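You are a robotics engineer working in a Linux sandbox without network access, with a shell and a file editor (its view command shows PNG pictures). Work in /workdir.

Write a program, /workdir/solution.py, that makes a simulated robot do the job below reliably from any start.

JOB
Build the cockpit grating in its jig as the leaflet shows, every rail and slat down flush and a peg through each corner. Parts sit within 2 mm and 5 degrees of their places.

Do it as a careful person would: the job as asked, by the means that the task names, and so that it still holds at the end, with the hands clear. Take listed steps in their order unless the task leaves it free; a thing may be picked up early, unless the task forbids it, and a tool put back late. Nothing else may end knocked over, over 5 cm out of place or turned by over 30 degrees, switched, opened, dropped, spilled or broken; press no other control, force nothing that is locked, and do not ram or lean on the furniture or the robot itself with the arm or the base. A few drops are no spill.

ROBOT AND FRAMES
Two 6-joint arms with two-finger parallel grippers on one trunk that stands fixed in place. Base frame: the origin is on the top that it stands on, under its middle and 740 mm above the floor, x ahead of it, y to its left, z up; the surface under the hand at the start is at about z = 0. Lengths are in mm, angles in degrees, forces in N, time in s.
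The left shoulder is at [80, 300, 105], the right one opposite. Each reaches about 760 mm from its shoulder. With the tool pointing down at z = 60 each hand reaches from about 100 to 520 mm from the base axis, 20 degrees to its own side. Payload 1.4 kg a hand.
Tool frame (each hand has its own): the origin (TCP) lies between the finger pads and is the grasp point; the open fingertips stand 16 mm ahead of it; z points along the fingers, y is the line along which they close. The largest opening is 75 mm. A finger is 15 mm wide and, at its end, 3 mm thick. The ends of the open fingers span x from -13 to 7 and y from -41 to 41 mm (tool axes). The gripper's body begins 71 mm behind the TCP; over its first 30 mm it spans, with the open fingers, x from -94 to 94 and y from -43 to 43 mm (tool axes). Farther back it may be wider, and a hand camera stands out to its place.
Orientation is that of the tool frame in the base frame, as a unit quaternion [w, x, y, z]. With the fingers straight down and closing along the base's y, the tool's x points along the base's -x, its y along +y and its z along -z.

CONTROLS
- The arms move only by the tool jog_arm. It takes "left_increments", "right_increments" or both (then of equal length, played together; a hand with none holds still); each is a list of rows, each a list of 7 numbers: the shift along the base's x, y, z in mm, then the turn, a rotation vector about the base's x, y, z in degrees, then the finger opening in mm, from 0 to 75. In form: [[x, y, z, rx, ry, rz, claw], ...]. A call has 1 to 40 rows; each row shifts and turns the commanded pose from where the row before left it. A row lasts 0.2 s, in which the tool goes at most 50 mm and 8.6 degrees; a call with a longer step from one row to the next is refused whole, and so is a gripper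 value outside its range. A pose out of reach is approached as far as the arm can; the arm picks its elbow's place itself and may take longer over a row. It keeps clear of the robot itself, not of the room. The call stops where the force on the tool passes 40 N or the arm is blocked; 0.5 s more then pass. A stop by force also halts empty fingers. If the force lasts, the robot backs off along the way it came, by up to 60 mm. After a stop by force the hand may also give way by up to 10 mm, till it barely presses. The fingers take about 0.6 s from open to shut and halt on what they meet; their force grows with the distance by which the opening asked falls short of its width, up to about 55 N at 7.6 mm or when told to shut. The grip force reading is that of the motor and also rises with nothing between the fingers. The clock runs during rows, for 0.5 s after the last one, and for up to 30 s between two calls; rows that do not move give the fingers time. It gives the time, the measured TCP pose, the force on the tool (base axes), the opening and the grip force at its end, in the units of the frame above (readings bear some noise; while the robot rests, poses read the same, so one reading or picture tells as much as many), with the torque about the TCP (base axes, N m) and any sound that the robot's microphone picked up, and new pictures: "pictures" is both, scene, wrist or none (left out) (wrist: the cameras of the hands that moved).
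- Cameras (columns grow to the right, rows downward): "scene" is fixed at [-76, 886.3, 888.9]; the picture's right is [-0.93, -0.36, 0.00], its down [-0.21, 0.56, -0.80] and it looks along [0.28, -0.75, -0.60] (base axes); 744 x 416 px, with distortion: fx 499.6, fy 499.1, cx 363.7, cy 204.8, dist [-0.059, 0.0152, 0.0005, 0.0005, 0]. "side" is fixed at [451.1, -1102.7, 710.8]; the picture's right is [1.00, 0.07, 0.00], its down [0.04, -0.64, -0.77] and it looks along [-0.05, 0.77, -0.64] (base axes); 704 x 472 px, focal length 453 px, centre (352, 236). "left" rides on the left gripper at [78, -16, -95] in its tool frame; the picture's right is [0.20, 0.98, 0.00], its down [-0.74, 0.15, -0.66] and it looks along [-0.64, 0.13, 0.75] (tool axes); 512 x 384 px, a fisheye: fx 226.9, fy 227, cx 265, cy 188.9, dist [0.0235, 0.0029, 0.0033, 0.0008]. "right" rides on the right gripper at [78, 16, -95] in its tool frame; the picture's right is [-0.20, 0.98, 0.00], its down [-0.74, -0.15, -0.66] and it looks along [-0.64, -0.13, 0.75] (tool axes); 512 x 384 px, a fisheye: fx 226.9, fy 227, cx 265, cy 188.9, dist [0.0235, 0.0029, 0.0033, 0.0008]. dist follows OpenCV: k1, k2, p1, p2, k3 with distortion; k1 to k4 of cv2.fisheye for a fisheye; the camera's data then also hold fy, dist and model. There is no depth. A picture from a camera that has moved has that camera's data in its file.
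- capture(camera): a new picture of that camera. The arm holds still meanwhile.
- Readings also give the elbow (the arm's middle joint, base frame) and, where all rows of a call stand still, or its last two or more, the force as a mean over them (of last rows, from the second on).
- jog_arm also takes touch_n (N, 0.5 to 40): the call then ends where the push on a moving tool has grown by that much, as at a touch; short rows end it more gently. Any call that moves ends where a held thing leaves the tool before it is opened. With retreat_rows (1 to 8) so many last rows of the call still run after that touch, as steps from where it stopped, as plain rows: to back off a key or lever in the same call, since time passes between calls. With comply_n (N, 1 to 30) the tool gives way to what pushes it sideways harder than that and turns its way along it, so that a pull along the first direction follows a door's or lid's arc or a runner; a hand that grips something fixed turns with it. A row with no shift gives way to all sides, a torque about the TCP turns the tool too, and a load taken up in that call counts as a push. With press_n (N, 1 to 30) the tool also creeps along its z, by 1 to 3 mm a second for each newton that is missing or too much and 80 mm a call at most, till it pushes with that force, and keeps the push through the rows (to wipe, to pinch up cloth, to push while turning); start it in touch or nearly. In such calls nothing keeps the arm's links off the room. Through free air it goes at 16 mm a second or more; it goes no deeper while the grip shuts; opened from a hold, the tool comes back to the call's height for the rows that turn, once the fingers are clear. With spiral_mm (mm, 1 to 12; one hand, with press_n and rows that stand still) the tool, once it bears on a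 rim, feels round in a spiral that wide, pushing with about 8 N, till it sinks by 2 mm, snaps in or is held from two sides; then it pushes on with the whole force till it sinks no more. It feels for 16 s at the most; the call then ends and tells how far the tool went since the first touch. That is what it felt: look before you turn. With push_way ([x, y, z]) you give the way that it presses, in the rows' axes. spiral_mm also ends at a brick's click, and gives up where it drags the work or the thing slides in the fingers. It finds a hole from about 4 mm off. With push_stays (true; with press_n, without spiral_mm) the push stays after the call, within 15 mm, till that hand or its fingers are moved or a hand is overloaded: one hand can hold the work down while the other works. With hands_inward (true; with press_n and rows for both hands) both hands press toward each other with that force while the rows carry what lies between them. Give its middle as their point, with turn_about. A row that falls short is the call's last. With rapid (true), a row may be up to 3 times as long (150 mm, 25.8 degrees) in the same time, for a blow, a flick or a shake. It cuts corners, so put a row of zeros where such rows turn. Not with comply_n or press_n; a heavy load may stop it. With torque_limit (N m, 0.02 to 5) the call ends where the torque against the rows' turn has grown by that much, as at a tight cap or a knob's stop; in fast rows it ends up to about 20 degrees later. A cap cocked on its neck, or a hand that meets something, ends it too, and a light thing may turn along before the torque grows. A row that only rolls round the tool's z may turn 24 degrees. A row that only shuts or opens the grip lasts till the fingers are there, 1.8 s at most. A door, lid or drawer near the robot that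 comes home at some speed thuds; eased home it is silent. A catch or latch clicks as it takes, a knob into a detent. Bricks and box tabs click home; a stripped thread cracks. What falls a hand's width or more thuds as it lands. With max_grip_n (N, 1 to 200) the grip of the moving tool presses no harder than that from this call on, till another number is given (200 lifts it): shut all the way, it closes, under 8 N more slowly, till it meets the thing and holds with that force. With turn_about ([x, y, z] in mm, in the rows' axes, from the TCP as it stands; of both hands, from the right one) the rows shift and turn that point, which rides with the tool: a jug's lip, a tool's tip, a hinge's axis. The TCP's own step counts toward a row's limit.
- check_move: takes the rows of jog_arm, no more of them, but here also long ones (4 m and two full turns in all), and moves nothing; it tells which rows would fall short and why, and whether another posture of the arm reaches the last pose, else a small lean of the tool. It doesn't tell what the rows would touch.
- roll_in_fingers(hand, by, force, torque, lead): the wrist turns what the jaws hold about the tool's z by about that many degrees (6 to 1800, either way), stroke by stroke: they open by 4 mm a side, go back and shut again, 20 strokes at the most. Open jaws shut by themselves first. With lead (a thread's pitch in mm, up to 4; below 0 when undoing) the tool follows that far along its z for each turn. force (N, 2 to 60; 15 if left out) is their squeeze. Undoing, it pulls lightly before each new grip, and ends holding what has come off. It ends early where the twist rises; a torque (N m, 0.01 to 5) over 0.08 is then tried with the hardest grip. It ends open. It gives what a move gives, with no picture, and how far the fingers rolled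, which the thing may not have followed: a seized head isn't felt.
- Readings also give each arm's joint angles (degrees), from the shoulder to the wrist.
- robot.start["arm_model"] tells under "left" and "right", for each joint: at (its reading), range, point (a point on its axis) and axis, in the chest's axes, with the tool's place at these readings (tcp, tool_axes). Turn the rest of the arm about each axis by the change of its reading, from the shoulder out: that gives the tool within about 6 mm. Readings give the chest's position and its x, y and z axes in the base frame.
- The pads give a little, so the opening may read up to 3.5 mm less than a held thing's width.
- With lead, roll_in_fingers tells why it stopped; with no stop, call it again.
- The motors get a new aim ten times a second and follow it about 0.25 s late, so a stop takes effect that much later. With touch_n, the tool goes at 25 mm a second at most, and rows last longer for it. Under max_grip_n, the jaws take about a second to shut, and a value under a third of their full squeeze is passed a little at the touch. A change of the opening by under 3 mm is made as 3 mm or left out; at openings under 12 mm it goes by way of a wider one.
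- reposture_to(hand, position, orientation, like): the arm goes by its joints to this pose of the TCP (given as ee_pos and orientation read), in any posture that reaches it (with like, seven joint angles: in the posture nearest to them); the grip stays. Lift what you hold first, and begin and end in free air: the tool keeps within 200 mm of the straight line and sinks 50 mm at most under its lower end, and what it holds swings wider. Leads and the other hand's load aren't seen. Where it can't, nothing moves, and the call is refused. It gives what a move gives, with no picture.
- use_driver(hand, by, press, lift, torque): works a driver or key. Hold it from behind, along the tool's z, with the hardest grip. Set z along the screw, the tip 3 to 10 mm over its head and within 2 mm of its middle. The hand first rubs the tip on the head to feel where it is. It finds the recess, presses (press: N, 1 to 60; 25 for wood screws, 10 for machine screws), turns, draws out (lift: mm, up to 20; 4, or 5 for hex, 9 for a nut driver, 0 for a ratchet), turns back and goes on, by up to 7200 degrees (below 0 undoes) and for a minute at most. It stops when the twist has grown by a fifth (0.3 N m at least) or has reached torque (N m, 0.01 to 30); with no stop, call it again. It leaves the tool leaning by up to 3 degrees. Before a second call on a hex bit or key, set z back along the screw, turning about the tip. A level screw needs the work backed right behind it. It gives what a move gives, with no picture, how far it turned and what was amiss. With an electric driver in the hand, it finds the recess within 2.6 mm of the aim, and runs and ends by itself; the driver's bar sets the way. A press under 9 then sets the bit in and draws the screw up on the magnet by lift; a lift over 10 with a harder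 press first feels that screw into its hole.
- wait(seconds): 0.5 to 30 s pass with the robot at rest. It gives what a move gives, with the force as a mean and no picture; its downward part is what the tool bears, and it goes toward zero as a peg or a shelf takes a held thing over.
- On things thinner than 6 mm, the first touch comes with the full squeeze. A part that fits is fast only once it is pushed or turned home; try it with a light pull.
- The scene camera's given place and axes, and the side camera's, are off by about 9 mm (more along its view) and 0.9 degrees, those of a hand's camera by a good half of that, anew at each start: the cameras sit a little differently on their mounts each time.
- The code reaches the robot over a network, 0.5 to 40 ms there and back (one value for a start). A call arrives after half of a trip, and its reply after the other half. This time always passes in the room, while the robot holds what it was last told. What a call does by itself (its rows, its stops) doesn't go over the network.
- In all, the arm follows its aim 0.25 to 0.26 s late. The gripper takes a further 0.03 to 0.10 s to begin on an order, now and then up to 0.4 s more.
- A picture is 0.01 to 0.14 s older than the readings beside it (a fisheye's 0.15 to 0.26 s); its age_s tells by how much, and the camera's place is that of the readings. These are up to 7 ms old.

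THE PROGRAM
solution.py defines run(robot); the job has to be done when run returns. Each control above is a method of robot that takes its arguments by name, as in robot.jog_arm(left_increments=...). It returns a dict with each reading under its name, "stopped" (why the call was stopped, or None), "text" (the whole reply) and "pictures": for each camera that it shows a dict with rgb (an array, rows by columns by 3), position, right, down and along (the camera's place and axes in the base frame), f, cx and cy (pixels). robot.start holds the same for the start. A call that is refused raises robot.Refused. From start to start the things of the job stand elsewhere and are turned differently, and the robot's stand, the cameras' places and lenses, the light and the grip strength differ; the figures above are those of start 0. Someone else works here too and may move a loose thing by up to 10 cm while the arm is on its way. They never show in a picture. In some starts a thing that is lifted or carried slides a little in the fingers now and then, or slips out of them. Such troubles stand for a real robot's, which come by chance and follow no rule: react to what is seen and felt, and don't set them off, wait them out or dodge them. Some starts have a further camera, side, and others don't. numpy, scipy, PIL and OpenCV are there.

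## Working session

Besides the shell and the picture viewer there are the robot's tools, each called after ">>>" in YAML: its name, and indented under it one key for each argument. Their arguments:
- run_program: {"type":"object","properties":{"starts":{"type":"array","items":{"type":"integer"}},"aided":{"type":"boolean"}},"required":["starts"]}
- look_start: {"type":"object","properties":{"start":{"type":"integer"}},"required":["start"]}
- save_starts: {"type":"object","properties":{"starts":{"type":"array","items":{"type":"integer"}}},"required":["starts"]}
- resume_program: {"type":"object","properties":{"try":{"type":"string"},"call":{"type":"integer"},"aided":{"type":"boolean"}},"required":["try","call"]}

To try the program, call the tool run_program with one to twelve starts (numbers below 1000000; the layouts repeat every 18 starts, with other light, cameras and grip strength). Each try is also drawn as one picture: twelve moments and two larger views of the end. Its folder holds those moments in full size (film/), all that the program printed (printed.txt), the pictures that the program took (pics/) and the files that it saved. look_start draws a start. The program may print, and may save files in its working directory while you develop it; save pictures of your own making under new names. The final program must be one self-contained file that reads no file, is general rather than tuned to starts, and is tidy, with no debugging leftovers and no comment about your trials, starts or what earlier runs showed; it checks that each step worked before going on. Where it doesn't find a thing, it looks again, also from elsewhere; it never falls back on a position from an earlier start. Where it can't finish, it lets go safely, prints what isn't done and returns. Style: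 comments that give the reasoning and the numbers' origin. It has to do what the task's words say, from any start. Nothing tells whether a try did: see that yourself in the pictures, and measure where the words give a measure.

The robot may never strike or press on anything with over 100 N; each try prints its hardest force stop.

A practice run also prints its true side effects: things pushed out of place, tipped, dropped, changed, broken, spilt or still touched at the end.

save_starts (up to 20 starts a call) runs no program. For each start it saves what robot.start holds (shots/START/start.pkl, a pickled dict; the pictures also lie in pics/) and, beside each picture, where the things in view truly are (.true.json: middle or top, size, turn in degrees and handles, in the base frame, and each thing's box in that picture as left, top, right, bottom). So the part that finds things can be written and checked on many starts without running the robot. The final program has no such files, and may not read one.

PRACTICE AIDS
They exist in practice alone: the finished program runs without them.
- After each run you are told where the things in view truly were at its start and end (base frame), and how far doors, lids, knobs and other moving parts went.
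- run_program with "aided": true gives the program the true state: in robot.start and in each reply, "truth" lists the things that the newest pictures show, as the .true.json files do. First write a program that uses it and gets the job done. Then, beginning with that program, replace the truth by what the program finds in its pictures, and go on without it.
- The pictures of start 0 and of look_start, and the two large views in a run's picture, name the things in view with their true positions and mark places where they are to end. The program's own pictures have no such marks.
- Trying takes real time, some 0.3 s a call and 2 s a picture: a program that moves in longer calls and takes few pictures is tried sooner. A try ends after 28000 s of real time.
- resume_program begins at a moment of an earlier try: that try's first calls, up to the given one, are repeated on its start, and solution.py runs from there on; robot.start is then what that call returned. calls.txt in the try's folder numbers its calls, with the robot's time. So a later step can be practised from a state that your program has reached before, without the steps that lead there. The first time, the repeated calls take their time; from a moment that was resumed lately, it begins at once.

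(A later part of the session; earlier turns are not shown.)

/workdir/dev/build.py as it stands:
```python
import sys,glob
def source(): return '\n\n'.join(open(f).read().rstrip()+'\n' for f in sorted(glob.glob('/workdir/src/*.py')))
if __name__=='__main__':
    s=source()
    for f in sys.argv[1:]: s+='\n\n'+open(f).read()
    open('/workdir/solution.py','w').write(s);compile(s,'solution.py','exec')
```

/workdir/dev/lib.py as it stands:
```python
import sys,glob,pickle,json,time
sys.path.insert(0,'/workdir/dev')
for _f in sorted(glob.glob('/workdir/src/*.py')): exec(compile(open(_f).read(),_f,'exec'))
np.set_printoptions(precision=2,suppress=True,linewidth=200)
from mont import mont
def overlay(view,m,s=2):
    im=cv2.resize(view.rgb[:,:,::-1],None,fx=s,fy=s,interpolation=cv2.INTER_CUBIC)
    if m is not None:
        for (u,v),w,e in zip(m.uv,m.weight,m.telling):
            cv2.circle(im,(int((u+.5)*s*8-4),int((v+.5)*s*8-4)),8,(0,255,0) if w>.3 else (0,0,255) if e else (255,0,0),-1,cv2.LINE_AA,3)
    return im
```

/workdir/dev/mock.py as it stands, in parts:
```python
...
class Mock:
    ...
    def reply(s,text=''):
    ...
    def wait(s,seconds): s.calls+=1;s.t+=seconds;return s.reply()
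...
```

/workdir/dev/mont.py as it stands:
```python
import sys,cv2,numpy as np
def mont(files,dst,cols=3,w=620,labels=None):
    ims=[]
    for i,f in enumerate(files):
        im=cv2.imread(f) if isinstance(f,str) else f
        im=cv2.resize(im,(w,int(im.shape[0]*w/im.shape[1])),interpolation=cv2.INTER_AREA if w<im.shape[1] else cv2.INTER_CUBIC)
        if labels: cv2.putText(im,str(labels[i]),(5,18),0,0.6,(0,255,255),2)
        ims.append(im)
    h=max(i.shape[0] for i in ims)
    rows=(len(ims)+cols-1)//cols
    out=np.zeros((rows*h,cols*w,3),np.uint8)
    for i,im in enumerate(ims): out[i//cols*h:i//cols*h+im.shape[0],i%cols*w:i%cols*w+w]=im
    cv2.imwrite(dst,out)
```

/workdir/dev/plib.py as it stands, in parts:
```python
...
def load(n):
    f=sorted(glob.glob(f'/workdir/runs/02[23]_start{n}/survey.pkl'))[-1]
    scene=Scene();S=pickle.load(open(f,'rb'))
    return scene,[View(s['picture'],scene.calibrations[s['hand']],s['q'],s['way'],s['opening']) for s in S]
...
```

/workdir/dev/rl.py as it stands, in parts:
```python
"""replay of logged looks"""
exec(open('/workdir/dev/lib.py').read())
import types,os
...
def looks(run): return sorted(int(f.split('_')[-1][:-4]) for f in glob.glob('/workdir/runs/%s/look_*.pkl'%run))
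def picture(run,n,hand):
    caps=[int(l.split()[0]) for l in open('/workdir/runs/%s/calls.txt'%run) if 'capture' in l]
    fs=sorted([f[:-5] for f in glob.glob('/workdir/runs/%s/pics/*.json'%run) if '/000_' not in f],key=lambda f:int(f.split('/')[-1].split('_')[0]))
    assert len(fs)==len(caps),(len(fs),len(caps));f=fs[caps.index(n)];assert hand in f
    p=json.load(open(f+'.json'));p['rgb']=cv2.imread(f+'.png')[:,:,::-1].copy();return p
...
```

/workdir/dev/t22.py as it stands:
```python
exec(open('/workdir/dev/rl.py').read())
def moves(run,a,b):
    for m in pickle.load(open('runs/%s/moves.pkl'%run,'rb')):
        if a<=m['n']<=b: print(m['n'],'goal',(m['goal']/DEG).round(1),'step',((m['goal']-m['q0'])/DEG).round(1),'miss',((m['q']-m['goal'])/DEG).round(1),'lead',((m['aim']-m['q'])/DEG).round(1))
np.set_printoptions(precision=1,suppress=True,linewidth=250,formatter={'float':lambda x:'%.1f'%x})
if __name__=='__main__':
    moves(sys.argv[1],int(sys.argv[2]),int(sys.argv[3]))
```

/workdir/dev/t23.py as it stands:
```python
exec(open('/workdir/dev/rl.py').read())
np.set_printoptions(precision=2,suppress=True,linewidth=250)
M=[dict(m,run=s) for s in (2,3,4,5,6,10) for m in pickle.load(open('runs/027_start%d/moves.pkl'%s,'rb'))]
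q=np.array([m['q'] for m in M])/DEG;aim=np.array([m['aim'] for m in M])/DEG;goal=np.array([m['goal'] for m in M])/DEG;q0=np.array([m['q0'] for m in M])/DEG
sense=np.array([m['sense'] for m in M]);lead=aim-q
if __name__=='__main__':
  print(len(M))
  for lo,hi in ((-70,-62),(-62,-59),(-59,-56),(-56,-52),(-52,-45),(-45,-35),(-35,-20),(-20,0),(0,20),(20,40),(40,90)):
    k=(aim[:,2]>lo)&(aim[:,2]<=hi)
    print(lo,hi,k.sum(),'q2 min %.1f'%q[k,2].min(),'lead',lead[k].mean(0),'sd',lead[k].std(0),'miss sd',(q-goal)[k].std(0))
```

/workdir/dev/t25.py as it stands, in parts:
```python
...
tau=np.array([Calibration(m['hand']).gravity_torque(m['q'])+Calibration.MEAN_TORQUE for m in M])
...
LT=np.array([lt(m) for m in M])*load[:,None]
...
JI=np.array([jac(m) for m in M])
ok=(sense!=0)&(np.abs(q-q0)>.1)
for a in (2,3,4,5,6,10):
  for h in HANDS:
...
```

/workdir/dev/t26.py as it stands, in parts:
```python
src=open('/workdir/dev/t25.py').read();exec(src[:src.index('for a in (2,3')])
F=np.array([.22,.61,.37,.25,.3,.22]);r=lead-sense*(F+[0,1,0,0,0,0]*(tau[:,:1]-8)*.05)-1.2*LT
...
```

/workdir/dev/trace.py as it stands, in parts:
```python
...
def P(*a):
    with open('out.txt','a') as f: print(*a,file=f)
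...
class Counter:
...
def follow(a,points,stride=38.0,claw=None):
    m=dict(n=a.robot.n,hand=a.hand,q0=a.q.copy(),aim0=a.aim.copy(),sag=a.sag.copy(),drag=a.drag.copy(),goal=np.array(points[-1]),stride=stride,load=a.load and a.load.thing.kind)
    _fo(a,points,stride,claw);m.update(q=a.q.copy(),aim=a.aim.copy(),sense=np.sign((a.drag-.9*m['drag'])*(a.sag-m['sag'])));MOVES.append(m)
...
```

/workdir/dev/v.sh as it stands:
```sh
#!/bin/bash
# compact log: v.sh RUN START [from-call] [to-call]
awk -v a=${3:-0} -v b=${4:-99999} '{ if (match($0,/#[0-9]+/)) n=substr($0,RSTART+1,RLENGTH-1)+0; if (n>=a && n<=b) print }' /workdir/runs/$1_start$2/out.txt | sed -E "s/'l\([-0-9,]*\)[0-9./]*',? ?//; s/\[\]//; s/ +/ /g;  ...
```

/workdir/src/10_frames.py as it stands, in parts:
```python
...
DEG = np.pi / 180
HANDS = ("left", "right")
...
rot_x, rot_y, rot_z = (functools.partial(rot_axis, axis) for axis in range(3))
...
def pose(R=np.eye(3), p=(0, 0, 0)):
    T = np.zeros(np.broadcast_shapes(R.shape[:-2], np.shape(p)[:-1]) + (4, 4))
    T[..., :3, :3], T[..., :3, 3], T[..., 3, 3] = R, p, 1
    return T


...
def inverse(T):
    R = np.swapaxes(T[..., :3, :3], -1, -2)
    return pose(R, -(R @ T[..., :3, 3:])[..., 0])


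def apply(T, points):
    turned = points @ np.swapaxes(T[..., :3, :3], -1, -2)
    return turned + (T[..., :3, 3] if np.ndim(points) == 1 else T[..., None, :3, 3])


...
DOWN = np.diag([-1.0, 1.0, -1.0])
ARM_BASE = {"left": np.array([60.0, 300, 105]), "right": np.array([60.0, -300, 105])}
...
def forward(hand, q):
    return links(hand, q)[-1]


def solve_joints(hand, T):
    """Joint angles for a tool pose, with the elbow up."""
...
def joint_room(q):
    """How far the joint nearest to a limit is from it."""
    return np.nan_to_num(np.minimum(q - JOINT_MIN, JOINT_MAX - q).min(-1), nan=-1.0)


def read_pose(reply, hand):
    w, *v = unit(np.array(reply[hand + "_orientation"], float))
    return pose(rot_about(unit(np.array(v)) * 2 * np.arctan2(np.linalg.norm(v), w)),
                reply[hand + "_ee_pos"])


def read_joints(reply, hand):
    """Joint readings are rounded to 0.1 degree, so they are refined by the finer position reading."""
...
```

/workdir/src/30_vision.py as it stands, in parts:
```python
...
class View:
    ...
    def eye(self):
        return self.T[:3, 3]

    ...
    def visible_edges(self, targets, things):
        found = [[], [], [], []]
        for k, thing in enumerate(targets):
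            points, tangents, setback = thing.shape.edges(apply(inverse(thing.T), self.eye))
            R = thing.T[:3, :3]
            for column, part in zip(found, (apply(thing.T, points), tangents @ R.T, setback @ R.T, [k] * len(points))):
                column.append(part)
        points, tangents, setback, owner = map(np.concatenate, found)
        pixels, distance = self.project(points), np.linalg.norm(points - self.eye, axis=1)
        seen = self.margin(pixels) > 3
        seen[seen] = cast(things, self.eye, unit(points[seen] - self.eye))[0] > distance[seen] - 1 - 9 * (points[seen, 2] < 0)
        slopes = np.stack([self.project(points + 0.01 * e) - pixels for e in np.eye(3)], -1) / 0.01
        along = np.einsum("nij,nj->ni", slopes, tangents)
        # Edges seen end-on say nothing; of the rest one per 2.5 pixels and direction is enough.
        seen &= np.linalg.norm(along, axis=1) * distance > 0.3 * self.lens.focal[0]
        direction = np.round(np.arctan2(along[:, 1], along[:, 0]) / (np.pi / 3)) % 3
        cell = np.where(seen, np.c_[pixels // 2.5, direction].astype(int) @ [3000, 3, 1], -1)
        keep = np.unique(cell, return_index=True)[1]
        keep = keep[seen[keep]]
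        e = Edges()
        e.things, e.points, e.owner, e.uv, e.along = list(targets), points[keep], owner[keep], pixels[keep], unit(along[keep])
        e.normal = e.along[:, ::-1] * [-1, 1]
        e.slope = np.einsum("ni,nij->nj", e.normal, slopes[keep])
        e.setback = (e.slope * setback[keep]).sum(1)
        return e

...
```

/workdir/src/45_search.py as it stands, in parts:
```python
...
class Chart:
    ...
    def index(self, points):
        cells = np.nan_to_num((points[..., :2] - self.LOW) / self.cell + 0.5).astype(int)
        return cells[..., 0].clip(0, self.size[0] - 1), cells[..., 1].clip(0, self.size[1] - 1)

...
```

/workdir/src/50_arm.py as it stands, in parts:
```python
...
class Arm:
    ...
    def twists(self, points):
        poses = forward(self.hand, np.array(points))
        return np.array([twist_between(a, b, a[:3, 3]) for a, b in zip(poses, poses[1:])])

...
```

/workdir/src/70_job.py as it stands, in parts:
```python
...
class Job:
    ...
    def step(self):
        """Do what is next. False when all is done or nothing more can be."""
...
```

View /tmp/a.png

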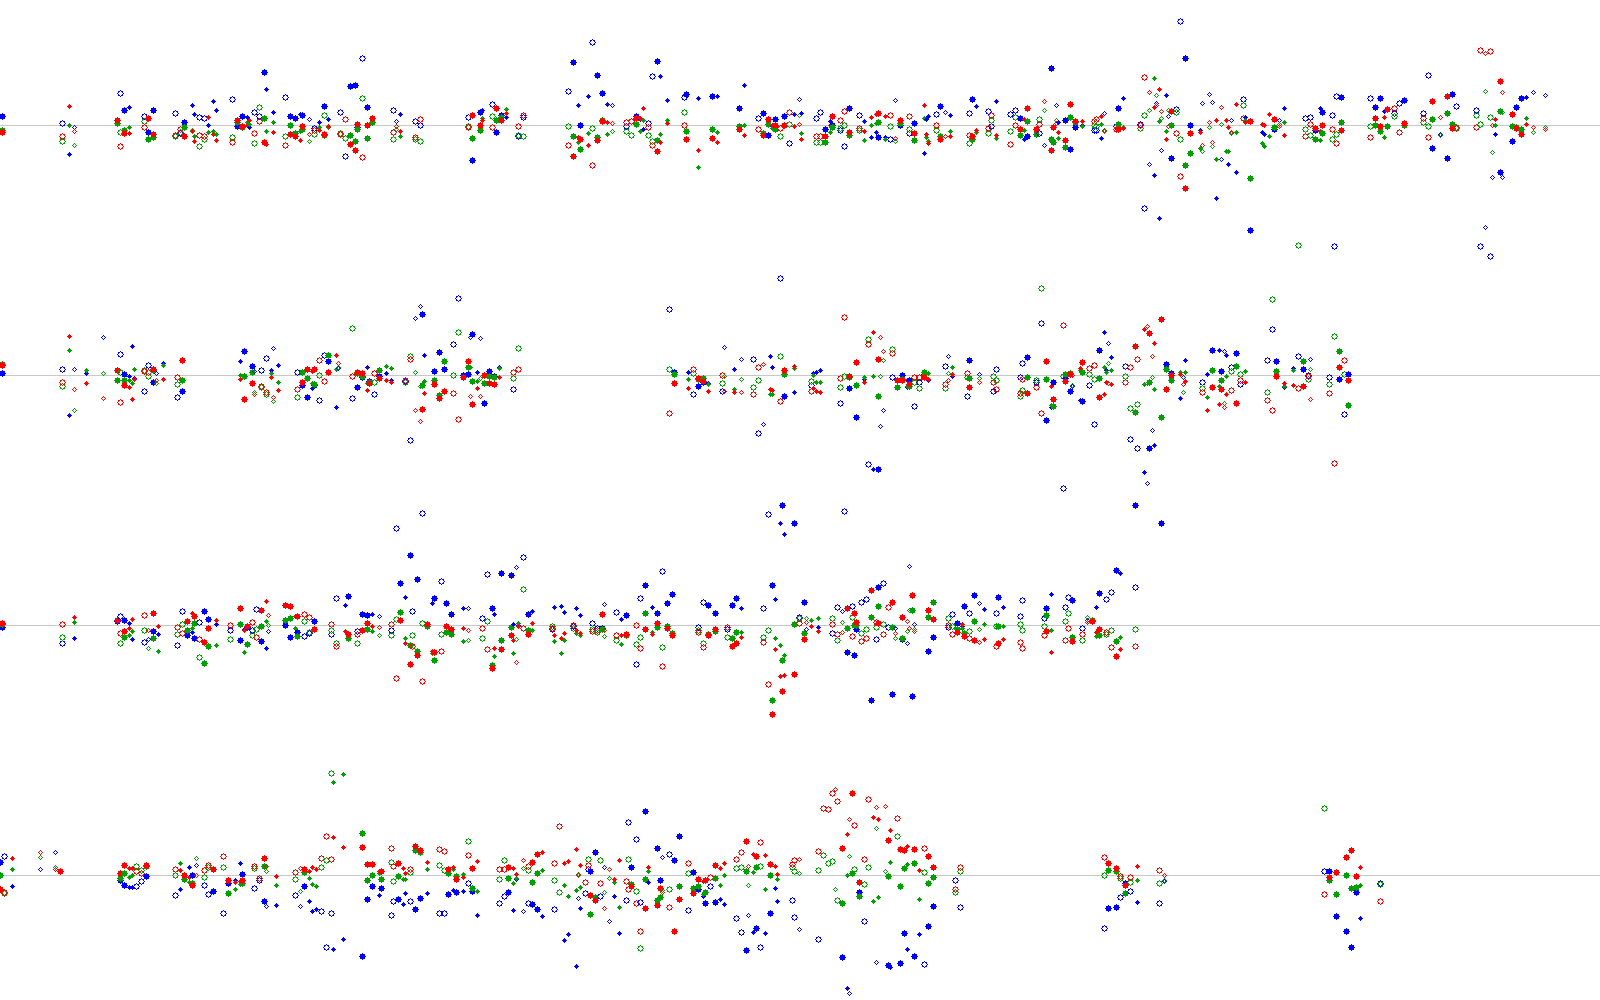

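```bash
cd /workdir; cat > dev/t27.py <<'E'
exec(open('/workdir/dev/rl.py').read())
R=[]
for s in (2,4,5,6,10):
    run='027_start%d'%s;rows=[]
    for n in looks(run)[:160]:
        d=pickle.load(open('runs/%s/look_%d.pkl'%(run,n),'rb'));a=d['arms'][d['hand']];p=picture(run,n,d['hand'])
        T=read_pose(a['reply'],d['hand']);e=apply(inverse(T),np.array(p['position']));rows.append((*e,a['q'][2]/DEG,d['hand']=='left',n))
    rows=np.array(rows)
    for h in (0,1):
        k=rows[:,4]==h
        if k.sum()>5:
            e=np.linalg.norm(rows[k,:3]-np.median(rows[k,:3],0),axis=1);print(s,h,np.median(rows[k,:3],0),np.percentile(e,[50,80,95,100]),[(int(r[5]),int(r[3])) for r in rows[k][e>.45]])
E
python dev/t27.py
```

```text
2 0 [ 77.45  15.96 -93.98] [0.69 1.27 1.69 1.97] [(52, -48), (54, -38), (61, -50), (63, 21), (65, 30), (71, 31), (75, 24), (106, 34), (108, 40), (113, 34), (115, -37), (117, -28), (129, 36), (131, 42), (139, 42), (141, 48), (147, 41), (149, 34), (157, 44), (264, -55), (267, -56), (276, -56), (278, 42), (281, 51), (285, 52), (289, 47), (295, 55), (299, 47), (301, 33), (303, 39), (308, 32), (310, 29), (316, 38), (324, 38), (328, 29), (333, 39), (337, 38), (344, 38), (350, 0), (365, -2), (369, -9), (371, -27), (374, -20), (382, -28), (386, 11), (391, 23), (397, 18), (406, 16), (417, 19)]
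2 1 [ 76.6  -16.72 -94.19] [0.28 0.58 1.42 2.4 ] [(99, -10), (169, 24), (171, -10), (173, 40), (175, 46), (183, 39), (202, -35), (212, -56), (216, 43)]
4 0 [ 77.87  16.73 -93.77] [1.   1.41 1.62 2.16] [(52, 0), (54, 4), (62, 0), (64, -8), (68, -1), (72, 2), (76, -4), (102, 10), (104, 16), (111, 10), (113, -11), (116, -9), (122, 0), (126, -8), (128, 28), (130, 34), (135, 27), (137, -51), (139, -44), (145, -34), (149, -46), (151, 15), (153, 20), (158, 14), (160, 35), (167, 46), (171, 37), (173, -57), (175, -59), (183, -56), (193, -62), (195, -54), (204, -57), (206, 10), (212, 19), (216, 13), (281, -35), (283, -27), (291, -35), (293, -4), (295, 3), (300, 4), (306, -5), (312, 3), (316, -3), (318, -58), (320, -58), (329, 43), (331, 49), (342, 44), (352, 43), (354, -55), (356, -45), (364, -58), (366, -53), (374, -59), (376, 9), (378, 14), (383, 9), (385, 4), (387, 17), (393, 14), (397, 1), (402, 16), (406, 18), (413, 14), (417, 1), (424, 14), (434, -3), (436, -52), (438, -39), (446, -13), (450, -6), (456, -14), (458, -26), (460, -9), (467, -15), (471, -24), (473, -57), (477, -53), (486, -54), (488, -10), (492, 6), (499, 2), (503, -4), (508, 0), (517, 0), (519, -3), (526, 10), (530, 3), (532, -41), (535, -31), (543, -41), (545, 12), (548, 8), (552, 21), (556, 14), (558, -58), (560, 5), (562, -16), (564, -1)]
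4 1 [ 75.04 -16.66 -91.48] [0.35 1.01 2.44 2.54] [(79, -28), (82, -24), (89, -32), (91, 5), (99, 4), (219, 45), (221, 51), (228, 45), (278, 6)]
5 0 [ 77.64  16.6  -93.74] [0.92 1.39 1.68 1.9 ] [(52, -45), (54, -37), (62, -48), (64, 3), (67, 9), (71, 12), (75, 5), (77, 0), (79, 4), (85, -1), (87, -12), (89, -10), (95, -2), (101, 18), (103, 22), (108, 17), (110, -48), (114, -40), (117, -32), (121, -44), (123, 26), (125, 32), (135, 29), (137, 35), (140, 37), (144, 29), (148, -47), (153, -60), (155, 4), (157, 13), (163, 13), (167, 2), (171, 11), (175, 4), (197, -49), (199, -41), (207, -51), (209, -15), (211, -8), (214, -5), (218, -12), (239, -48), (241, -40), (251, 10), (253, 17), (259, 20), (263, 13), (265, -6), (267, 0), (272, -6), (274, -37), (278, -14), (284, -23), (288, -15), (295, -23), (299, -16), (306, -24), (310, -19), (314, -26), (318, -34), (320, -16), (322, -10), (327, -18), (329, -5), (331, -8), (338, 4), (342, -1), (344, -12), (346, -6), (354, -25), (360, -25), (362, -23), (365, -16), (373, -24), (375, -26), (381, -24), (383, -20), (385, -13), (392, -21), (394, 19), (396, 16), (403, 28), (407, 27), (411, 26), (415, 13), (419, 25), (423, 19), (425, -52), (427, -48), (435, -54), (438, -56), (446, -55), (448, -8), (450, 5), (455, 1), (459, -16), (464, 1), (468, 5), (473, 1), (477, -5), (479, -58), (481, -59), (490, -24), (492, -40), (494, -63), (496, -60), (507, -59), (511, -57), (521, -60), (526, -58), (531, -56), (533, 17), (535, 15), (542, 27), (546, 21), (548, -22), (550, -15), (557, -24), (559, -41), (562, -30), (569, -28), (573, -35), (575, 42), (577, 48), (583, 41), (585, 25), (591, 36), (595, 31), (597, -60), (599, -51), (605, -56), (607, -35), (609, -39), (617, -27), (621, -55), (632, -59), (634, 4), (636, 13), (642, 13), (646, 9)]
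5 1 [ 77.12 -17.92 -94.02] [0.67 0.86 1.01 1.02] [(180, 61), (187, 57), (194, 55), (223, -4), (228, -10), (230, -28), (236, -27)]
6 0 [ 78.48  16.47 -94.2 ] [0.85 1.15 1.49 2.23] [(66, 3), (80, 1), (100, 10), (102, 15), (107, 9), (109, -43), (111, -36), (115, -28), (119, -38), (121, 44), (123, 51), (129, 44), (131, 35), (133, 43), (136, 46), (140, 37), (151, -33), (153, 11), (155, 17), (167, -57), (171, -49), (174, -48), (176, -40), (186, -58), (188, 23), (199, 32), (205, -56), (209, -51), (220, -58), (222, 53), (225, 55), (229, 59), (234, 54), (242, 49), (245, 57), (249, 49), (251, -39), (254, -32), (259, -40), (261, -37), (267, -36), (269, -54), (272, -46), (278, -56), (280, -22), (282, -3), (289, -10), (293, -17), (295, -38), (297, -30), (305, -39), (307, 15), (309, 28), (316, 25), (320, 19), (322, -60), (325, -55), (333, -57), (335, -11), (338, 3), (345, -2), (349, -7), (351, -58), (353, -61), (359, -26), (361, -38), (363, -58), (365, -49), (368, -33), (370, -43), (372, -57), (376, -53), (387, -59), (389, -2), (408, 25), (410, 23), (414, 35), (418, 37), (424, 34), (428, 23), (434, 35), (438, 36), (443, 34), (447, 19), (453, 20), (455, 19), (457, 25), (463, 18), (465, 4), (467, 18), (471, 14), (475, 7)]
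10 0 [ 77.87  16.49 -94.13] [0.51 1.19 1.4  1.58] [(436, -62), (452, 9), (459, 9), (488, -58), (490, -59), (499, -52), (501, -50), (503, -58), (505, -60), (511, -60), (541, -13), (547, -34), (578, -32), (583, -25), (586, -8), (588, -34), (590, -32), (597, -23), (600, -32), (602, -34), (605, -25), (608, 0), (610, -32), (612, -34), (617, -31), (619, -29), (624, -26), (627, -17), (629, -28), (631, -32), (636, -44), (638, -36)]
10 1 [ 77.96 -15.29 -94.55] [1.11 1.88 2.37 2.41] [(52, 21), (54, 26), (59, 21), (61, -7), (65, -1), (71, 2), (75, -5), (77, -4), (79, 0), (87, -4), (89, -30), (95, -28), (97, -16), (100, -10), (108, -16), (110, -24), (115, -21), (121, -12), (125, -20), (127, -19), (129, -14), (136, -19), (138, -48), (143, -52), (149, -43), (153, -51), (155, 22), (158, 28), (166, 14), (168, 19), (173, 13), (175, 27), (178, 33), (181, 36), (185, 29), (187, -28), (189, -22), (197, -29), (199, 0), (203, 2), (206, 9), (210, 2), (212, -10), (214, -5), (222, -11), (224, 3), (226, 6), (229, 12), (233, 5), (235, -58), (240, -55), (248, -43), (250, -5), (252, -59), (256, -58), (265, -33), (267, -44), (269, -59), (274, -52), (281, -59), (283, -42), (289, -40), (291, -37), (293, -29), (298, -38), (300, -3), (302, -2), (305, 5), (309, 0), (314, -16), (319, -23), (321, -20), (323, -3), (329, -9), (333, -27), (339, -10), (343, -17), (345, -52), (347, -55), (358, -58), (360, -10), (362, -33), (364, -58), (369, -57), (377, -36), (380, -28), (387, -39), (389, -3), (391, 10), (396, 5), (400, -3), (462, -20), (464, -14), (469, -22), (471, 4), (474, 1), (481, 15), (485, 8), (554, -51), (556, -43), (563, -48), (565, -38), (567, -25), (571, -24), (575, -31)]
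```

```bash
cd /workdir; W=330 dev/v.sh 027 3 94 154 | grep -v -E "look|glide|gripped" | cut -c1-420; python dev/t22.py 027_start3 146 153 | cut -c1-170; grep -m2 '!!' runs/027_start3/out.txt | cut -c1-600
```

```text
 #94 t163 ACCEPT? lr(396,-102) [ 0.6 -0.2] ('truth', [394.0, -100.0, 22.0], 0, [12.0, 32.0])
#94 t163 FETCH sr(302,-491) right tip [29.5 -0 4.2] tilt 0 askew 0 spots 0 q [-41. 16. 21. -35. 0 -53.]
#106 t178 PUTIN short rail 0 gap 9.0 q [ 31. -2. 37. -34. 2. 58.]
 #108 t185 WORK (-1, -1)
 at [-4.2 -3.3 23.0|0.7 1.1 0.2]
 ran 13 [0.8 -0.0 -0.3|0.0 -0.3 0.1]
 END [0.3 1.2 -0.9|1.4 0.6 0.0] F [0.0, 1.5, 6.6]
 #117 t201 ACCEPT? sr(265,-192) [ 1.4 -0.1] ('truth', [264.0, -191.0, 22.0], 0, [12.0, 32.0])
#117 t201 SWING sr(197,-323) -92 right to [179.1 -320.1 -0.2|-0.0 0.0 -111.8] tilt [20 20 20 20 20 20 20.]
 #122 t213 LOST sr(179,-320)
#124 t220 INSPECT [ 179.1 -320.1 9.8]
 absent {} last ['sr(187,-325)[187.1 -325.0 0.0|0.0 -0.0 -106.8]']
#129 t228 FETCH cs(368,-439) right tip [-29.5 0 4.2] tilt 0 askew -0 spots 250 q [-21. 19. 17. -34. 1. 102.]
#138 t247 SETDOWN [244.0 -614.5 0.0|0.0 0.0 32.4] 9.0
#146 t258 FETCH cp(107,-414) right tip [-2.3 0 18.6] tilt 10 askew -0 spots 250 q [-71. -32. 56. -30 -7. -48.]
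 !! 152 None | ["right hand out of reach, approached as far as the arm can: row 4 (row 4: the arm would meet the robot's body; short by 4.0 mm and 0.0 degrees)"]
 #152 t275 MISHAP <run_path>.Mishap: the arm was stopped
#152 t275 FETCH cp(107,-414) right tip [-4. 0 19.2] tilt 0 askew 0 spots 250 q [-51. -26. 54. -27. 0 51.]
 !! 154 None | ["right hand out of reach, approached as far as the arm can: row 10 (row 10: the arm would meet the robot's body; short by 1.0 mm and 6.0 degrees)"]
 #154 t287 MISHAP <run_path>.Mishap: the arm was stopped
#154 t287 FETCH cp(107,-414) right tip [-4. 0 19.2] tilt 0 askew 0 spots 250 q [-51. -26. 54. -27. 0 51.]
 !! 155 None | ["right hand out of reach, approached as far as the arm can: row 1 (row 1: the arm would meet the robot's body; short by 1.0 mm and 3.0 degrees)"]
146 goal [-70.7 -33.2 44.0 -16.8 -7.0 -48.0] step [-13.9 -54.7 44.5 3.8 -7.4 -135.5] miss [-0.1 0.1 -0.3 -0.4 0.2 0.1] lead [-0.1 -0.5 0.5 0.4 -0.3 -0.7]
148 goal [-71.0 -33.1 50.7 -23.6 -7.0 -47.9] step [-0.2 -0.0 6.9 -6.4 -0.2 -0.0] miss [-0.4 -0.0 -0.1 -0.2 0.1 -0.1] lead [0.3 -0.5 0.5 -0.0 -0.3 -0.5]
150 goal [-70.6 -32.9 52.0 -25.0 -6.9 -47.9] step [0.7 0.3 1.4 -1.2 -0.0 0.2] miss [-0.1 0.1 -0.0 0.2 -0.1 0.1] lead [0.3 -0.1 0.5 -0.3 -0.2 -0.1]
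152 goal [-70.5 -33.2 47.2 -19.7 -7.1 -47.9] step [0.1 -0.7 -7.5 8.2 -0.0 -0.2] miss [-0.0 -0.4 0.6 -0.2 0.2 -0.0] lead [0.3 -0.1 -0.9 0.4 -0.1 -0.6]
   !! 152 None | ["right hand out of reach, approached as far as the arm can: row 4 (row 4: the arm would meet the robot's body; short by 4.0 mm and 0.0 degrees)"]
   !! 154 None | ["right hand out of reach, approached as far as the arm can: row 10 (row 10: the arm would meet the robot's body; short by 1.0 mm and 6.0 degrees)"]
```

```bash
cd /workdir; cat > dev/y2.py <<'E'
def MAIN(j):
    rob=j.robot;a=j.arms['right'];rng=np.random.default_rng(1);log=[]
    a.follow([np.r_[a.q[0],np.array([10,-8,-6])*DEG,a.q[4:]],np.array([-50,10,-8,-6,0,0])*DEG])
    # settling
    for k in range(36):
        el=rng.uniform(-66,-45) if k%3 else rng.uniform(-20,30)
        for _ in range(1000):
            q=np.array([rng.uniform(-75,-45),rng.uniform(-10,70),el,rng.uniform(-70,-5),rng.uniform(-20,20),rng.uniform(-60,60)])*DEG
            if 120<forward('right',q)[2,3]<220: break
        mid=np.array([-60,20,-15,-20,0,0])*DEG
        a.follow([mid]);a.follow([q],38 if k%2 else 12);rec=[a.q.copy()]
        for _ in range(3): rec.append(read_joints(rob.wait(seconds=.5),'right'))
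        a.q=rec[-1];log.append(('settle',q,a.aim.copy(),rec,k%2,a.reply['text'][:0]))
    a.follow([np.array([-20,20,-15,-20,0,0])*DEG])
    import time;t0=time.time()
    for k in range(1100):
        az=rng.uniform(-125,110)*DEG;pitch=rng.uniform(-32,35)*DEG;spin=rng.uniform(-110,110)*DEG;lean=rng.normal()*8*DEG;z=rng.uniform(15,80)
        R=rot_z(az)@rot_y(-pitch)@rot_x(lean)@rot_z(spin)@DOWN
        T=[pose(R,np.r_[ARM_BASE['right'][:2]+r*np.array([np.cos(az),np.sin(az)]),z]) for r in np.r_[300,np.arange(260,49,-10)]]
        Q=solve_joints('right',np.array(T))
        good=joint_room(Q)>0
        if not good[:6].all(): continue
        Q=Q[:np.argmin(np.r_[good,False])]
        chain=np.r_[np.linspace(a.aim,Q[0],9),Q[1:]]
        rows=[[*t[3:].tolist(),*(t[:3]/DEG).tolist(),(0,20,40,75)[k%4]] for t in a.twists(chain)]
        try: o=rob.r.check_move(right_increments=rows);log.append(('check',chain,k%4,o['text']))
        except rob.Refused as e: log.append(('refused',str(e)))
        if time.time()-t0>600: break
    pickle.dump(log,open('log.pkl','wb'))
E
python dev/build.py dev/trace.py dev/y2.py
```

```text
(no output)
```

>>> run_program:
  starts: [0]

```text
start 0: the program ran to its end; ended at 365 s after 1163 calls; force stops 0; side effects: none; picture: runs/028_start0/film.png
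truly, at the start (base frame, mm): long rail middle [365.0, -28.0, 10.0], turned -177.0 degrees; long rail middle [399.0, 43.0, 10.0], turned -4.0 degrees; short rail middle [165.0, -489.0, 10.0], turned -41.0 degrees; short rail middle [312.0, -486.0, 10.0], turned -94.0 degrees; corner peg middle [218.0, -277.0, 17.0], turned -162.0 degrees; corner peg middle [394.0, -623.0, 17.0], turned 140.0 degrees; corner peg middle [243.0, -615.0, 17.0], turned 78.0 degrees; corner peg middle [552.0, -656.0, 17.0], turned -15.0 degrees; long bearer middle [495.0, 136.0, 10.0], turned 7.0 degrees; long bearer middle [483.0, 202.0, 10.0], turned 3.0 degrees; long bearer middle [319.0, 312.0, 10.0], turned -177.0 degrees; cross slat middle [753.0, -488.0, 10.0], turned 78.0 degrees; cross slat middle [440.0, -700.0, 10.0], turned 20.0 degrees; cross slat middle [450.0, -422.0, 10.0], turned -81.0 degrees; cross slat middle [529.0, -407.0, 10.0], turned 91.0 degrees; cross slat middle [386.0, -466.0, 10.0], turned 81.0 degrees
truly, at the end (base frame, mm): long rail middle [365.0, -28.0, 10.0], turned -177.0 degrees; long rail middle [399.0, 43.0, 10.0], turned -4.0 degrees; short rail middle [165.0, -489.0, 10.0], turned -41.0 degrees; short rail middle [312.0, -486.0, 10.0], turned -94.0 degrees; corner peg middle [218.0, -277.0, 17.0], turned -162.0 degrees; corner peg middle [394.0, -623.0, 17.0], turned 140.0 degrees; corner peg middle [243.0, -615.0, 17.0], turned 78.0 degrees; corner peg middle [552.0, -656.0, 17.0], turned -15.0 degrees; long bearer middle [495.0, 136.0, 10.0], turned 7.0 degrees; long bearer middle [483.0, 202.0, 10.0], turned 3.0 degrees; long bearer middle [319.0, 312.0, 10.0], turned -177.0 degrees; cross slat middle [753.0, -488.0, 10.0], turned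 78.0 degrees; cross slat middle [440.0, -700.0, 10.0], turned 20.0 degrees; cross slat middle [450.0, -422.0, 10.0], turned -81.0 degrees; cross slat middle [529.0, -407.0, 10.0], turned 91.0 degrees; cross slat middle [386.0, -466.0, 10.0], turned 81.0 degrees
```

```bash
cd /workdir; cat > dev/t28.py <<'E'
exec(open('/workdir/dev/lib.py').read())
np.set_printoptions(precision=1,suppress=True,linewidth=250,formatter={'float':lambda x:'%4.1f'%x})
L=pickle.load(open('runs/028_start0/log.pkl','rb'))
for l in sorted([l for l in L if l[0]=='settle'],key=lambda l:l[1][2]):
    _,q,aim,rec,fast,_=l;P=[forward('right',r)[:3,3] for r in rec]
    print('%4.0f'%(q[2]/DEG),fast,'lead',(aim-rec[0])[1:4]/DEG,'then',(rec[1]-rec[0])[1:4]/DEG,(rec[3]-rec[1])[1:4]/DEG,'mm %.1f %.1f'%(np.linalg.norm(P[1]-P[0]),np.linalg.norm(P[3]-P[1])))
C=[l for l in L if l[0]=='check'];print(len(C),len([l for l in L if l[0]=='refused']))
import collections
print(collections.Counter(re.sub(r'[\d.]+','N',m) for l in C for m in re.findall(r'row \d+: ([^;]*);',l[3])[:1]).most_common(8))
print(C[0][3][:600]);print(C[1][3][:600])
E
python dev/t28.py
```

```text
 -65 0 lead [ 1.5 -1.7  0.9] then [ 0.0  0.0 -0.0] [ 0.0  0.0  0.0] mm 0.3 0.0
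 -65 1 lead [-1.1  4.3 -2.4] then [ 0.1  0.1 -0.0] [ 0.0  0.0  0.0] mm 1.5 0.3
 -62 1 lead [ 0.8 -0.3  0.2] then [-0.0  0.0  0.0] [ 0.0 -0.0 -0.0] mm 0.3 0.2
 -62 1 lead [-0.3  2.0 -1.2] then [ 0.0 -0.1  0.1] [-0.0  0.0 -0.0] mm 0.4 0.1
 -61 0 lead [ 0.2 -0.5  0.4] then [-0.0  0.0  0.0] [-0.0  0.0  0.0] mm 0.1 0.1
 -61 0 lead [-0.7  2.5 -1.4] then [ 0.1 -0.4  0.0] [ 0.0 -0.0 -0.0] mm 1.5 0.2
 -60 1 lead [ 0.4  0.4 -0.4] then [-0.0 -0.0 -0.0] [ 0.0 -0.1  0.0] mm 0.4 0.7
 -59 0 lead [ 0.3  0.5 -0.7] then [ 0.1  0.5 -0.3] [ 0.0  0.0  0.0] mm 3.9 0.1
 -59 1 lead [ 0.2  0.7 -0.3] then [-0.0  0.0 -0.0] [ 0.0 -0.0  0.0] mm 0.2 0.2
 -58 1 lead [-0.7  2.4 -1.3] then [ 0.1  0.1 -0.0] [ 0.0  0.0  0.0] mm 1.5 0.1
 -55 0 lead [-0.5  2.2 -1.0] then [ 0.0  0.0  0.0] [ 0.0 -0.0 -0.0] mm 0.2 0.1
 -52 1 lead [ 0.6 -0.2 -0.2] then [-0.0  0.0 -0.0] [ 0.1 -0.1  0.0] mm 0.3 0.2
 -52 0 lead [ 0.5 -0.1 -0.4] then [ 0.0 -0.0 -0.0] [ 0.0 -0.1  0.0] mm 0.1 0.1
 -52 0 lead [ 0.8 -0.8  0.0] then [-0.0  0.0  0.0] [ 0.0 -0.0 -0.0] mm 0.1 0.1
 -51 0 lead [ 1.2 -1.2  0.6] then [ 0.0 -0.0 -0.0] [ 0.0 -0.0  0.0] mm 0.2 0.1
 -49 1 lead [ 1.3 -1.1  0.1] then [ 0.0  0.0  0.0] [ 0.0  0.0 -0.0] mm 0.2 0.2
 -49 1 lead [ 0.6 -0.5  0.2] then [-0.0  0.0  0.0] [ 0.0 -0.0 -0.0] mm 0.1 0.1
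 -49 1 lead [ 0.3  0.6 -1.1] then [-0.0  0.0  0.0] [ 0.0 -0.0 -0.0] mm 0.1 0.1
 -48 0 lead [ 1.1 -1.0  0.3] then [ 0.0  0.0  0.0] [ 0.0 -0.0 -0.0] mm 0.0 0.2
 -48 0 lead [ 0.8 -0.3 -0.6] then [-0.0  0.0  0.0] [ 0.0 -0.0 -0.0] mm 0.2 0.2
 -47 0 lead [ 1.1 -0.9  0.1] then [ 0.1  0.0 -0.0] [ 0.0 -0.0  0.0] mm 1.3 0.2
 -46 0 lead [ 0.8 -0.7  0.2] then [ 0.0  0.0 -0.0] [ 0.0  0.0  0.0] mm 0.3 0.1
 -46 1 lead [ 0.6 -0.1 -0.6] then [ 0.0 -0.1 -0.0] [ 0.0 -0.0  0.0] mm 0.4 0.1
 -46 1 lead [ 0.4  0.1 -0.6] then [ 0.1 -0.2 -0.0] [-0.0  0.0  0.0] mm 0.8 0.1
 -12 0 lead [-0.5  0.3 -0.7] then [-0.0  0.0  0.0] [-0.0 -0.0 -0.0] mm 0.1 0.1
  -7 1 lead [-0.7  0.2 -0.4] then [-0.0  0.0 -0.0] [ 0.0 -0.0 -0.0] mm 0.1 0.1
  -5 0 lead [-0.5  0.2 -0.4] then [-0.0  0.0 -0.0] [-0.0 -0.0  0.0] mm 0.2 0.1
  -1 1 lead [-0.6  0.3 -0.2] then [-0.0  0.0 -0.0] [-0.0  0.0  0.0] mm 0.1 0.1
   1 1 lead [-0.8  0.8 -0.9] then [-0.0  0.0  0.0] [-0.0  0.0 -0.0] mm 0.3 0.2
   3 1 lead [-0.8  0.8 -0.6] then [-0.0  0.0  0.0] [ 0.0  0.0  0.0] mm 0.1 0.0
   5 0 lead [-0.6  0.3  0.5] then [-0.0  0.0  0.0] [-0.0  0.0 -0.0] mm 0.3 0.2
   6 0 lead [-0.7  0.4  0.4] then [-0.0  0.0 -0.0] [ 0.0  0.0  0.0] mm 0.1 0.0
  12 0 lead [-0.7  0.4 -0.1] then [-0.1  0.1 -0.0] [-0.0  0.0  0.0] mm 1.1 0.1
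  17 1 lead [-0.5  0.6 -0.6] then [ 0.0 -0.0  0.0] [-0.0  0.0 -0.0] mm 0.0 0.1
  20 0 lead [-0.5  0.4  0.5] then [ 0.0  0.0 -0.0] [ 0.0  0.0  0.0] mm 0.1 0.0
  21 1 lead [-0.5 -0.0  0.5] then [ 0.1 -0.0  0.1] [-0.1  0.0 -0.0] mm 0.1 0.2
981 0
[("the arm would meet the robot's body", 976)]
right hand would fall short: row 17, 18, 19, 20, 21, 22, 23, 24, 25, 26, 27, 28, 29, 30 (row 17: the arm would meet the robot's body; short by 5.0 mm and 0.0 degrees; no clear posture reaches the last pose from here)
right hand would fall short: row 16, 17, 18, 19, 20, 21, 22, 23, 24, 25, 26, 27, 28, 29, 30 (row 16: the arm would meet the robot's body; short by 6.0 mm and 0.0 degrees; no clear posture reaches the last pose from here)
```

```bash
cd /workdir; cat > dev/t29.py <<'E'
src=open('/workdir/dev/t25.py').read();exec(src[:src.index('for a in (2,3')])
from scipy.optimize import minimize
F=np.array([.22,.61,.37,.25,.3,.22]);r=lead-sense*(F+[0,1,0,0,0,0]*(tau[:,:1]-8)*.05)-1.2*LT
ok=sense!=0
J=np.linalg.inv(JI)[:,3:]
stepmm=np.linalg.norm(np.einsum('nij,nj->ni',J,step),axis=1)
def kf(p,report=False):
    p=np.exp(p);c0,cq,cr,b0,bq,f0,fq,n,far,rq=p;jn=np.array([.6,1,1.2,1.2,.7,.7]);err=np.zeros((len(M),6));ll=0
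    for a in (2,4,5,6,10):
      for h in HANDS:
        P0=np.r_[[.15]*3,[c0]*3,b0*jn,f0*jn]**2;x=np.zeros(18);P=np.diag(P0)
        for i in np.flatnonzero((run==a)&(hand==h)):
            k=ok[i]
            if not k.any(): continue
            g=1+far*min(stepmm[i],100)/100
            P=P+np.diag(np.r_[[rq]*3,[cq]*3,bq*jn,fq*jn]**2)*g
            H=np.c_[JI[i],np.eye(6),np.diag(sense[i])][k]
            S=H@P@H.T+np.diag((n*jn[k])**2)+cr**2*JI[i][k][:,3:]@JI[i][k][:,3:].T
            e=r[i,k]-H@x;err[i,k]=e;Si=np.linalg.inv(S);d=e@Si@e;w=min(1,2.5*k.sum()/d);K=P@H.T@Si*w;x=x+K@e;P=P-K@H@P
            ll+=np.log(np.linalg.det(S))+(4+k.sum())*np.log(1+d/4)
    if report: rep('kf',err)
    return ll
def rep(name,err):
    tip=np.linalg.norm(np.einsum('nij,nj->ni',J,err*ok),axis=1)
    for lab,k in (('small',stepmm<8),('mid',(stepmm>=8)&(stepmm<60))):
        k=k&(run!=3);print(name,lab,k.sum(),'tip mm',np.percentile(tip[k],[50,80,95,99]),'stretched',np.percentile(tip[k&(aim[:,2]<-48)],[50,80,95]),'joint sd',np.sqrt(((err*ok)[k]**2).sum(0)/ok[k].sum(0)))
if __name__=='x':
  rep('now',goal-q);rep('fixed',r)
  p=np.log([.7,.1,.3,.1,.03,.1,.01,.2,2,.01]);kf(p,True)
  o=minimize(kf,p,method='Powell',options=dict(maxfev=400,xtol=.1));print(np.exp(o.x));kf(o.x,True)
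E
time python dev/t29.py
```

```text
now small 569 tip mm [1.7  3.19 5.85 9.43] stretched [3.17 6.23 9.68] joint sd [0.14 0.32 0.61 0.43 0.17 0.18]
now mid 608 tip mm [ 1.93  3.45  6.87 12.7 ] stretched [ 3.38  6.95 12.8 ] joint sd [0.17 0.37 0.72 0.5  0.22 0.19]
fixed small 569 tip mm [ 2.08  3.51  6.45 10.76] stretched [ 3.64  6.52 11.46] joint sd [0.18 0.43 0.84 0.65 0.2  0.31]
fixed mid 608 tip mm [ 2.14  3.61  6.78 11.38] stretched [ 3.46  6.72 10.44] joint sd [0.21 0.48 0.95 0.69 0.2  0.28]
kf small 569 tip mm [1.4  2.48 4.92 8.91] stretched [2.28 5.53 9.03] joint sd [0.12 0.3  0.51 0.4  0.15 0.17]
kf mid 608 tip mm [ 1.51  2.67  5.12 10.49] stretched [2.42 5.06 9.13] joint sd [0.15 0.32 0.63 0.47 0.18 0.17]
[0.   0.05 0.56 0.04 0.   0.   0.   0.14 4.12 0.01]
kf small 569 tip mm [1.32 2.28 5.19 9.81] stretched [2.24 5.69 9.88] joint sd [0.11 0.28 0.49 0.41 0.15 0.17]
kf mid 608 tip mm [1.42 2.56 4.96 9.9 ] stretched [2.61 5.27 9.88] joint sd [0.14 0.31 0.6  0.48 0.18 0.17]
real	0m44.976s
user	0m44.930s
sys	0m0.059s
```

```bash
cd /workdir; cat > dev/t30.py <<'E'
src=open('/workdir/dev/t29.py').read();exec(src[:src.index("if __name__=='x':")])
np.set_printoptions(precision=1,suppress=True,linewidth=250,formatter={'float':lambda x:'%4.1f'%x})
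def lms(g,lam,gs,cart=False):
    err=np.zeros((len(M),6))
    for a in (2,4,5,6,10):
      for h in HANDS:
        s=np.zeros(6)
        for i in np.flatnonzero((run==a)&(hand==h)):
            if cart:
                H=JI[i][ok[i]];e=r[i,ok[i]]-H@s;err[i,ok[i]]=e;Q=np.diag(np.r_[[.12]*3,[.6]*3]**2)
                s=lam*s+g*Q@H.T@np.linalg.solve(H@Q@H.T+gs**2*np.eye(len(e)),np.clip(e,-1.5,1.5))
            else:
                e=(r[i]-s)*ok[i];err[i]=e;s=lam*s+g*np.clip(e,-1,1)
    return err
for g,lam in ((.2,1),(.33,1),(.33,.9),(.5,.85)): rep('joint %s %s'%(g,lam),lms(g,lam,0))
for g,lam,gs in ((.15,1,.15),(.3,.97,.15),(.5,.95,.2)): rep('cart %s %s'%(g,lam),lms(g,lam,gs,True))
err=lms(.3,.97,.15,True);tip=np.linalg.norm(np.einsum('nij,nj->ni',J,err*ok),axis=1)*(stepmm<60)*(run!=3)
for i in np.argsort(-tip)[:22]: print(run[i],M[i]['n'],M[i]['load'],'z %.0f el %.0f'%(forward(hand[i],M[i]['q'])[2,3],q[i,2]),'%.1f'%tip[i],'err',err[i,1:4],'step',step[i,1:4],'moved',(q-q0)[i,1:4],'lead',lead[i,1:4])
E
python dev/t30.py | cut -c1-200
```

```text
joint 0.2 1 small 569 tip mm [ 1.5  2.7  5.2  9.9] stretched [ 2.8  5.4 11.0] joint sd [ 0.1  0.3  0.6  0.5  0.2  0.2]
joint 0.2 1 mid 608 tip mm [ 1.6  2.9  6.4 10.5] stretched [ 3.1  6.6 10.5] joint sd [ 0.2  0.4  0.7  0.5  0.2  0.2]
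joint 0.33 1 small 569 tip mm [ 1.4  2.7  4.9 10.1] stretched [ 2.8  5.0 10.8] joint sd [ 0.1  0.3  0.6  0.4  0.2  0.2]
joint 0.33 1 mid 608 tip mm [ 1.6  3.1  6.6 11.4] stretched [ 3.1  6.7 10.9] joint sd [ 0.2  0.4  0.7  0.5  0.2  0.2]
joint 0.33 0.9 small 569 tip mm [ 1.4  2.5  5.1  9.9] stretched [ 3.2  5.5 10.0] joint sd [ 0.1  0.3  0.6  0.4  0.2  0.2]
joint 0.33 0.9 mid 608 tip mm [ 1.6  3.0  6.4 12.4] stretched [ 3.5  6.7 12.0] joint sd [ 0.2  0.4  0.7  0.5  0.2  0.2]
joint 0.5 0.85 small 569 tip mm [ 1.5  2.6  5.2 10.6] stretched [ 3.1  5.7 10.6] joint sd [ 0.1  0.3  0.6  0.4  0.2  0.2]
joint 0.5 0.85 mid 608 tip mm [ 1.6  3.2  6.3 13.3] stretched [ 3.5  6.9 12.1] joint sd [ 0.2  0.3  0.7  0.5  0.2  0.2]
cart 0.15 1 small 569 tip mm [ 1.4  2.4  4.9  8.9] stretched [ 2.3  5.4  8.6] joint sd [ 0.1  0.3  0.5  0.4  0.2  0.2]
cart 0.15 1 mid 608 tip mm [ 1.5  2.7  5.8  9.6] stretched [ 2.9  6.0  9.6] joint sd [ 0.2  0.3  0.6  0.5  0.2  0.2]
cart 0.3 0.97 small 569 tip mm [ 1.4  2.5  4.9  9.0] stretched [ 2.6  5.2  8.5] joint sd [ 0.1  0.3  0.5  0.4  0.2  0.2]
cart 0.3 0.97 mid 608 tip mm [ 1.5  2.8  5.9  9.7] stretched [ 3.0  6.3  9.7] joint sd [ 0.2  0.3  0.6  0.5  0.2  0.2]
cart 0.5 0.95 small 569 tip mm [ 1.4  2.6  5.2  9.9] stretched [ 2.9  5.3  8.7] joint sd [ 0.1  0.3  0.5  0.4  0.2  0.2]
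cart 0.5 0.95 mid 608 tip mm [ 1.6  2.8  6.0  9.8] stretched [ 3.1  6.4  9.7] joint sd [ 0.2  0.3  0.6  0.5  0.2  0.2]
6 322 None z 48 el -56 15.4 err [-1.2 -1.0  0.6] step [ 1.2  4.7 -4.0] moved [ 2.3  4.1 -3.8] lead [-1.4  1.4 -0.9]
10 491 None z 61 el -59 14.6 err [ 0.6  1.5 -0.9] step [-0.5 -1.1  0.5] moved [-1.3 -2.1  1.1] lead [-0.1  0.4 -0.0]
10 141 short rail z 57 el -53 14.2 err [-0.1  0.3  3.2] step [ 0.3 -0.6  1.7] moved [ 0.4 -0.6 -0.1] lead [ 1.1 -2.1  4.9]
4 541 cross slat z 91 el -42 13.9 err [-0.1  0.3  3.0] step [ 1.2 -15.6 14.7] moved [ 1.4 -15.9 12.2] lead [ 0.3  0.0  3.3]
5 521 None z 46 el -55 13.7 err [ 0.0 -2.6  1.3] step [ 1.7  3.1 -2.4] moved [ 1.7  5.5 -3.7] lead [ 1.0 -2.3  1.0]
10 441 None z 44 el -59 13.2 err [-0.5 -1.7  1.0] step [ 2.9 -3.1  1.8] moved [ 2.8 -1.0  0.5] lead [ 0.2 -1.8  1.0]
10 140 short rail z 58 el -52 11.2 err [ 0.1  0.0  2.6] step [ 0.6 -1.2  1.6] moved [ 0.3 -0.6 -0.1] lead [ 1.3 -2.3  4.2]
10 138 short rail z 57 el -53 10.9 err [-0.4  0.7  2.1] step [ 6.6 -4.3  1.5] moved [ 7.0 -4.8 -0.6] lead [ 0.9 -1.5  3.4]
10 426 cross slat z 78 el -42 10.4 err [ 0.0 -1.5  0.0] step [ 0.1  1.0  0.0] moved [-0.5  2.1 -1.0] lead [-0.5 -1.1  0.4]
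10 438 None z 71 el -60 10.3 err [ 0.1  1.9 -1.0] step [-0.5 -0.7  0.7] moved [-0.5 -2.3  1.3] lead [-0.8  1.4 -0.6]
6 211 None z 46 el -47 10.2 err [-0.2 -1.5  0.6] step [ 0.3 -0.3  0.4] moved [ 0.2  1.0 -0.1] lead [ 0.3 -0.9  0.2]
10 236 None z 83 el -57 9.7 err [ 0.1  1.2  0.0] step [-0.9 -0.6  0.0] moved [-1.5 -1.5 -0.1] lead [ 0.0 -1.0  1.0]
6 205 None z 53 el -51 9.7 err [-0.6 -0.7  0.5] step [ 0.7  5.2 -4.3] moved [ 1.4  5.0 -4.5] lead [-0.2  0.8 -0.6]
10 404 None z 73 el -46 9.5 err [ 0.0  1.8 -0.7] step [ 0.0 -0.6 -0.4] moved [-0.5 -2.4  0.3] lead [-0.6  1.1 -0.6]
5 507 None z 55 el -57 9.3 err [ 0.4 -2.6  1.4] step [ 2.2  1.6 -1.4] moved [ 1.6  3.5 -2.7] lead [ 1.0 -1.5  0.6]
10 349 None z 34 el -58 9.1 err [-0.2 -1.5  0.8] step [ 0.4 -4.1  1.7] moved [ 0.5 -0.4  1.0] lead [ 2.7 -6.5  3.9]
10 436 None z 62 el -58 9.0 err [-0.9 -0.2  0.3] step [ 1.7  4.6 -3.1] moved [ 1.7  4.2 -3.7] lead [-0.1  0.3 -0.0]
5 482 None z 57 el -60 8.8 err [-0.1  1.6 -0.9] step [-0.4 -1.7  2.0] moved [-0.9 -3.0  2.6] lead [-0.5  0.2 -0.0]
6 218 long bearer z 94 el -59 8.7 err [ 0.4  0.8 -0.2] step [ 1.0 -14.9 13.0] moved [ 1.1 -15.5 13.5] lead [-1.2  1.2 -0.9]
2 265 None z 49 el -57 8.7 err [-0.7  0.0 -0.9] step [ 0.1  0.1  0.6] moved [ 1.1 -1.5  1.2] lead [ 0.5  0.3 -0.2]
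10 442 None z 57 el -63 8.7 err [ 0.0  1.8 -0.9] step [ 0.1 -2.1  1.3] moved [ 0.3 -3.5  2.1] lead [-0.1  1.3 -0.5]
5 494 None z 60 el -61 8.6 err [-1.3  1.0 -0.7] step [ 0.7  4.5 -3.7] moved [ 1.6  2.7 -2.4] lead [-0.7  2.0 -1.3]
```

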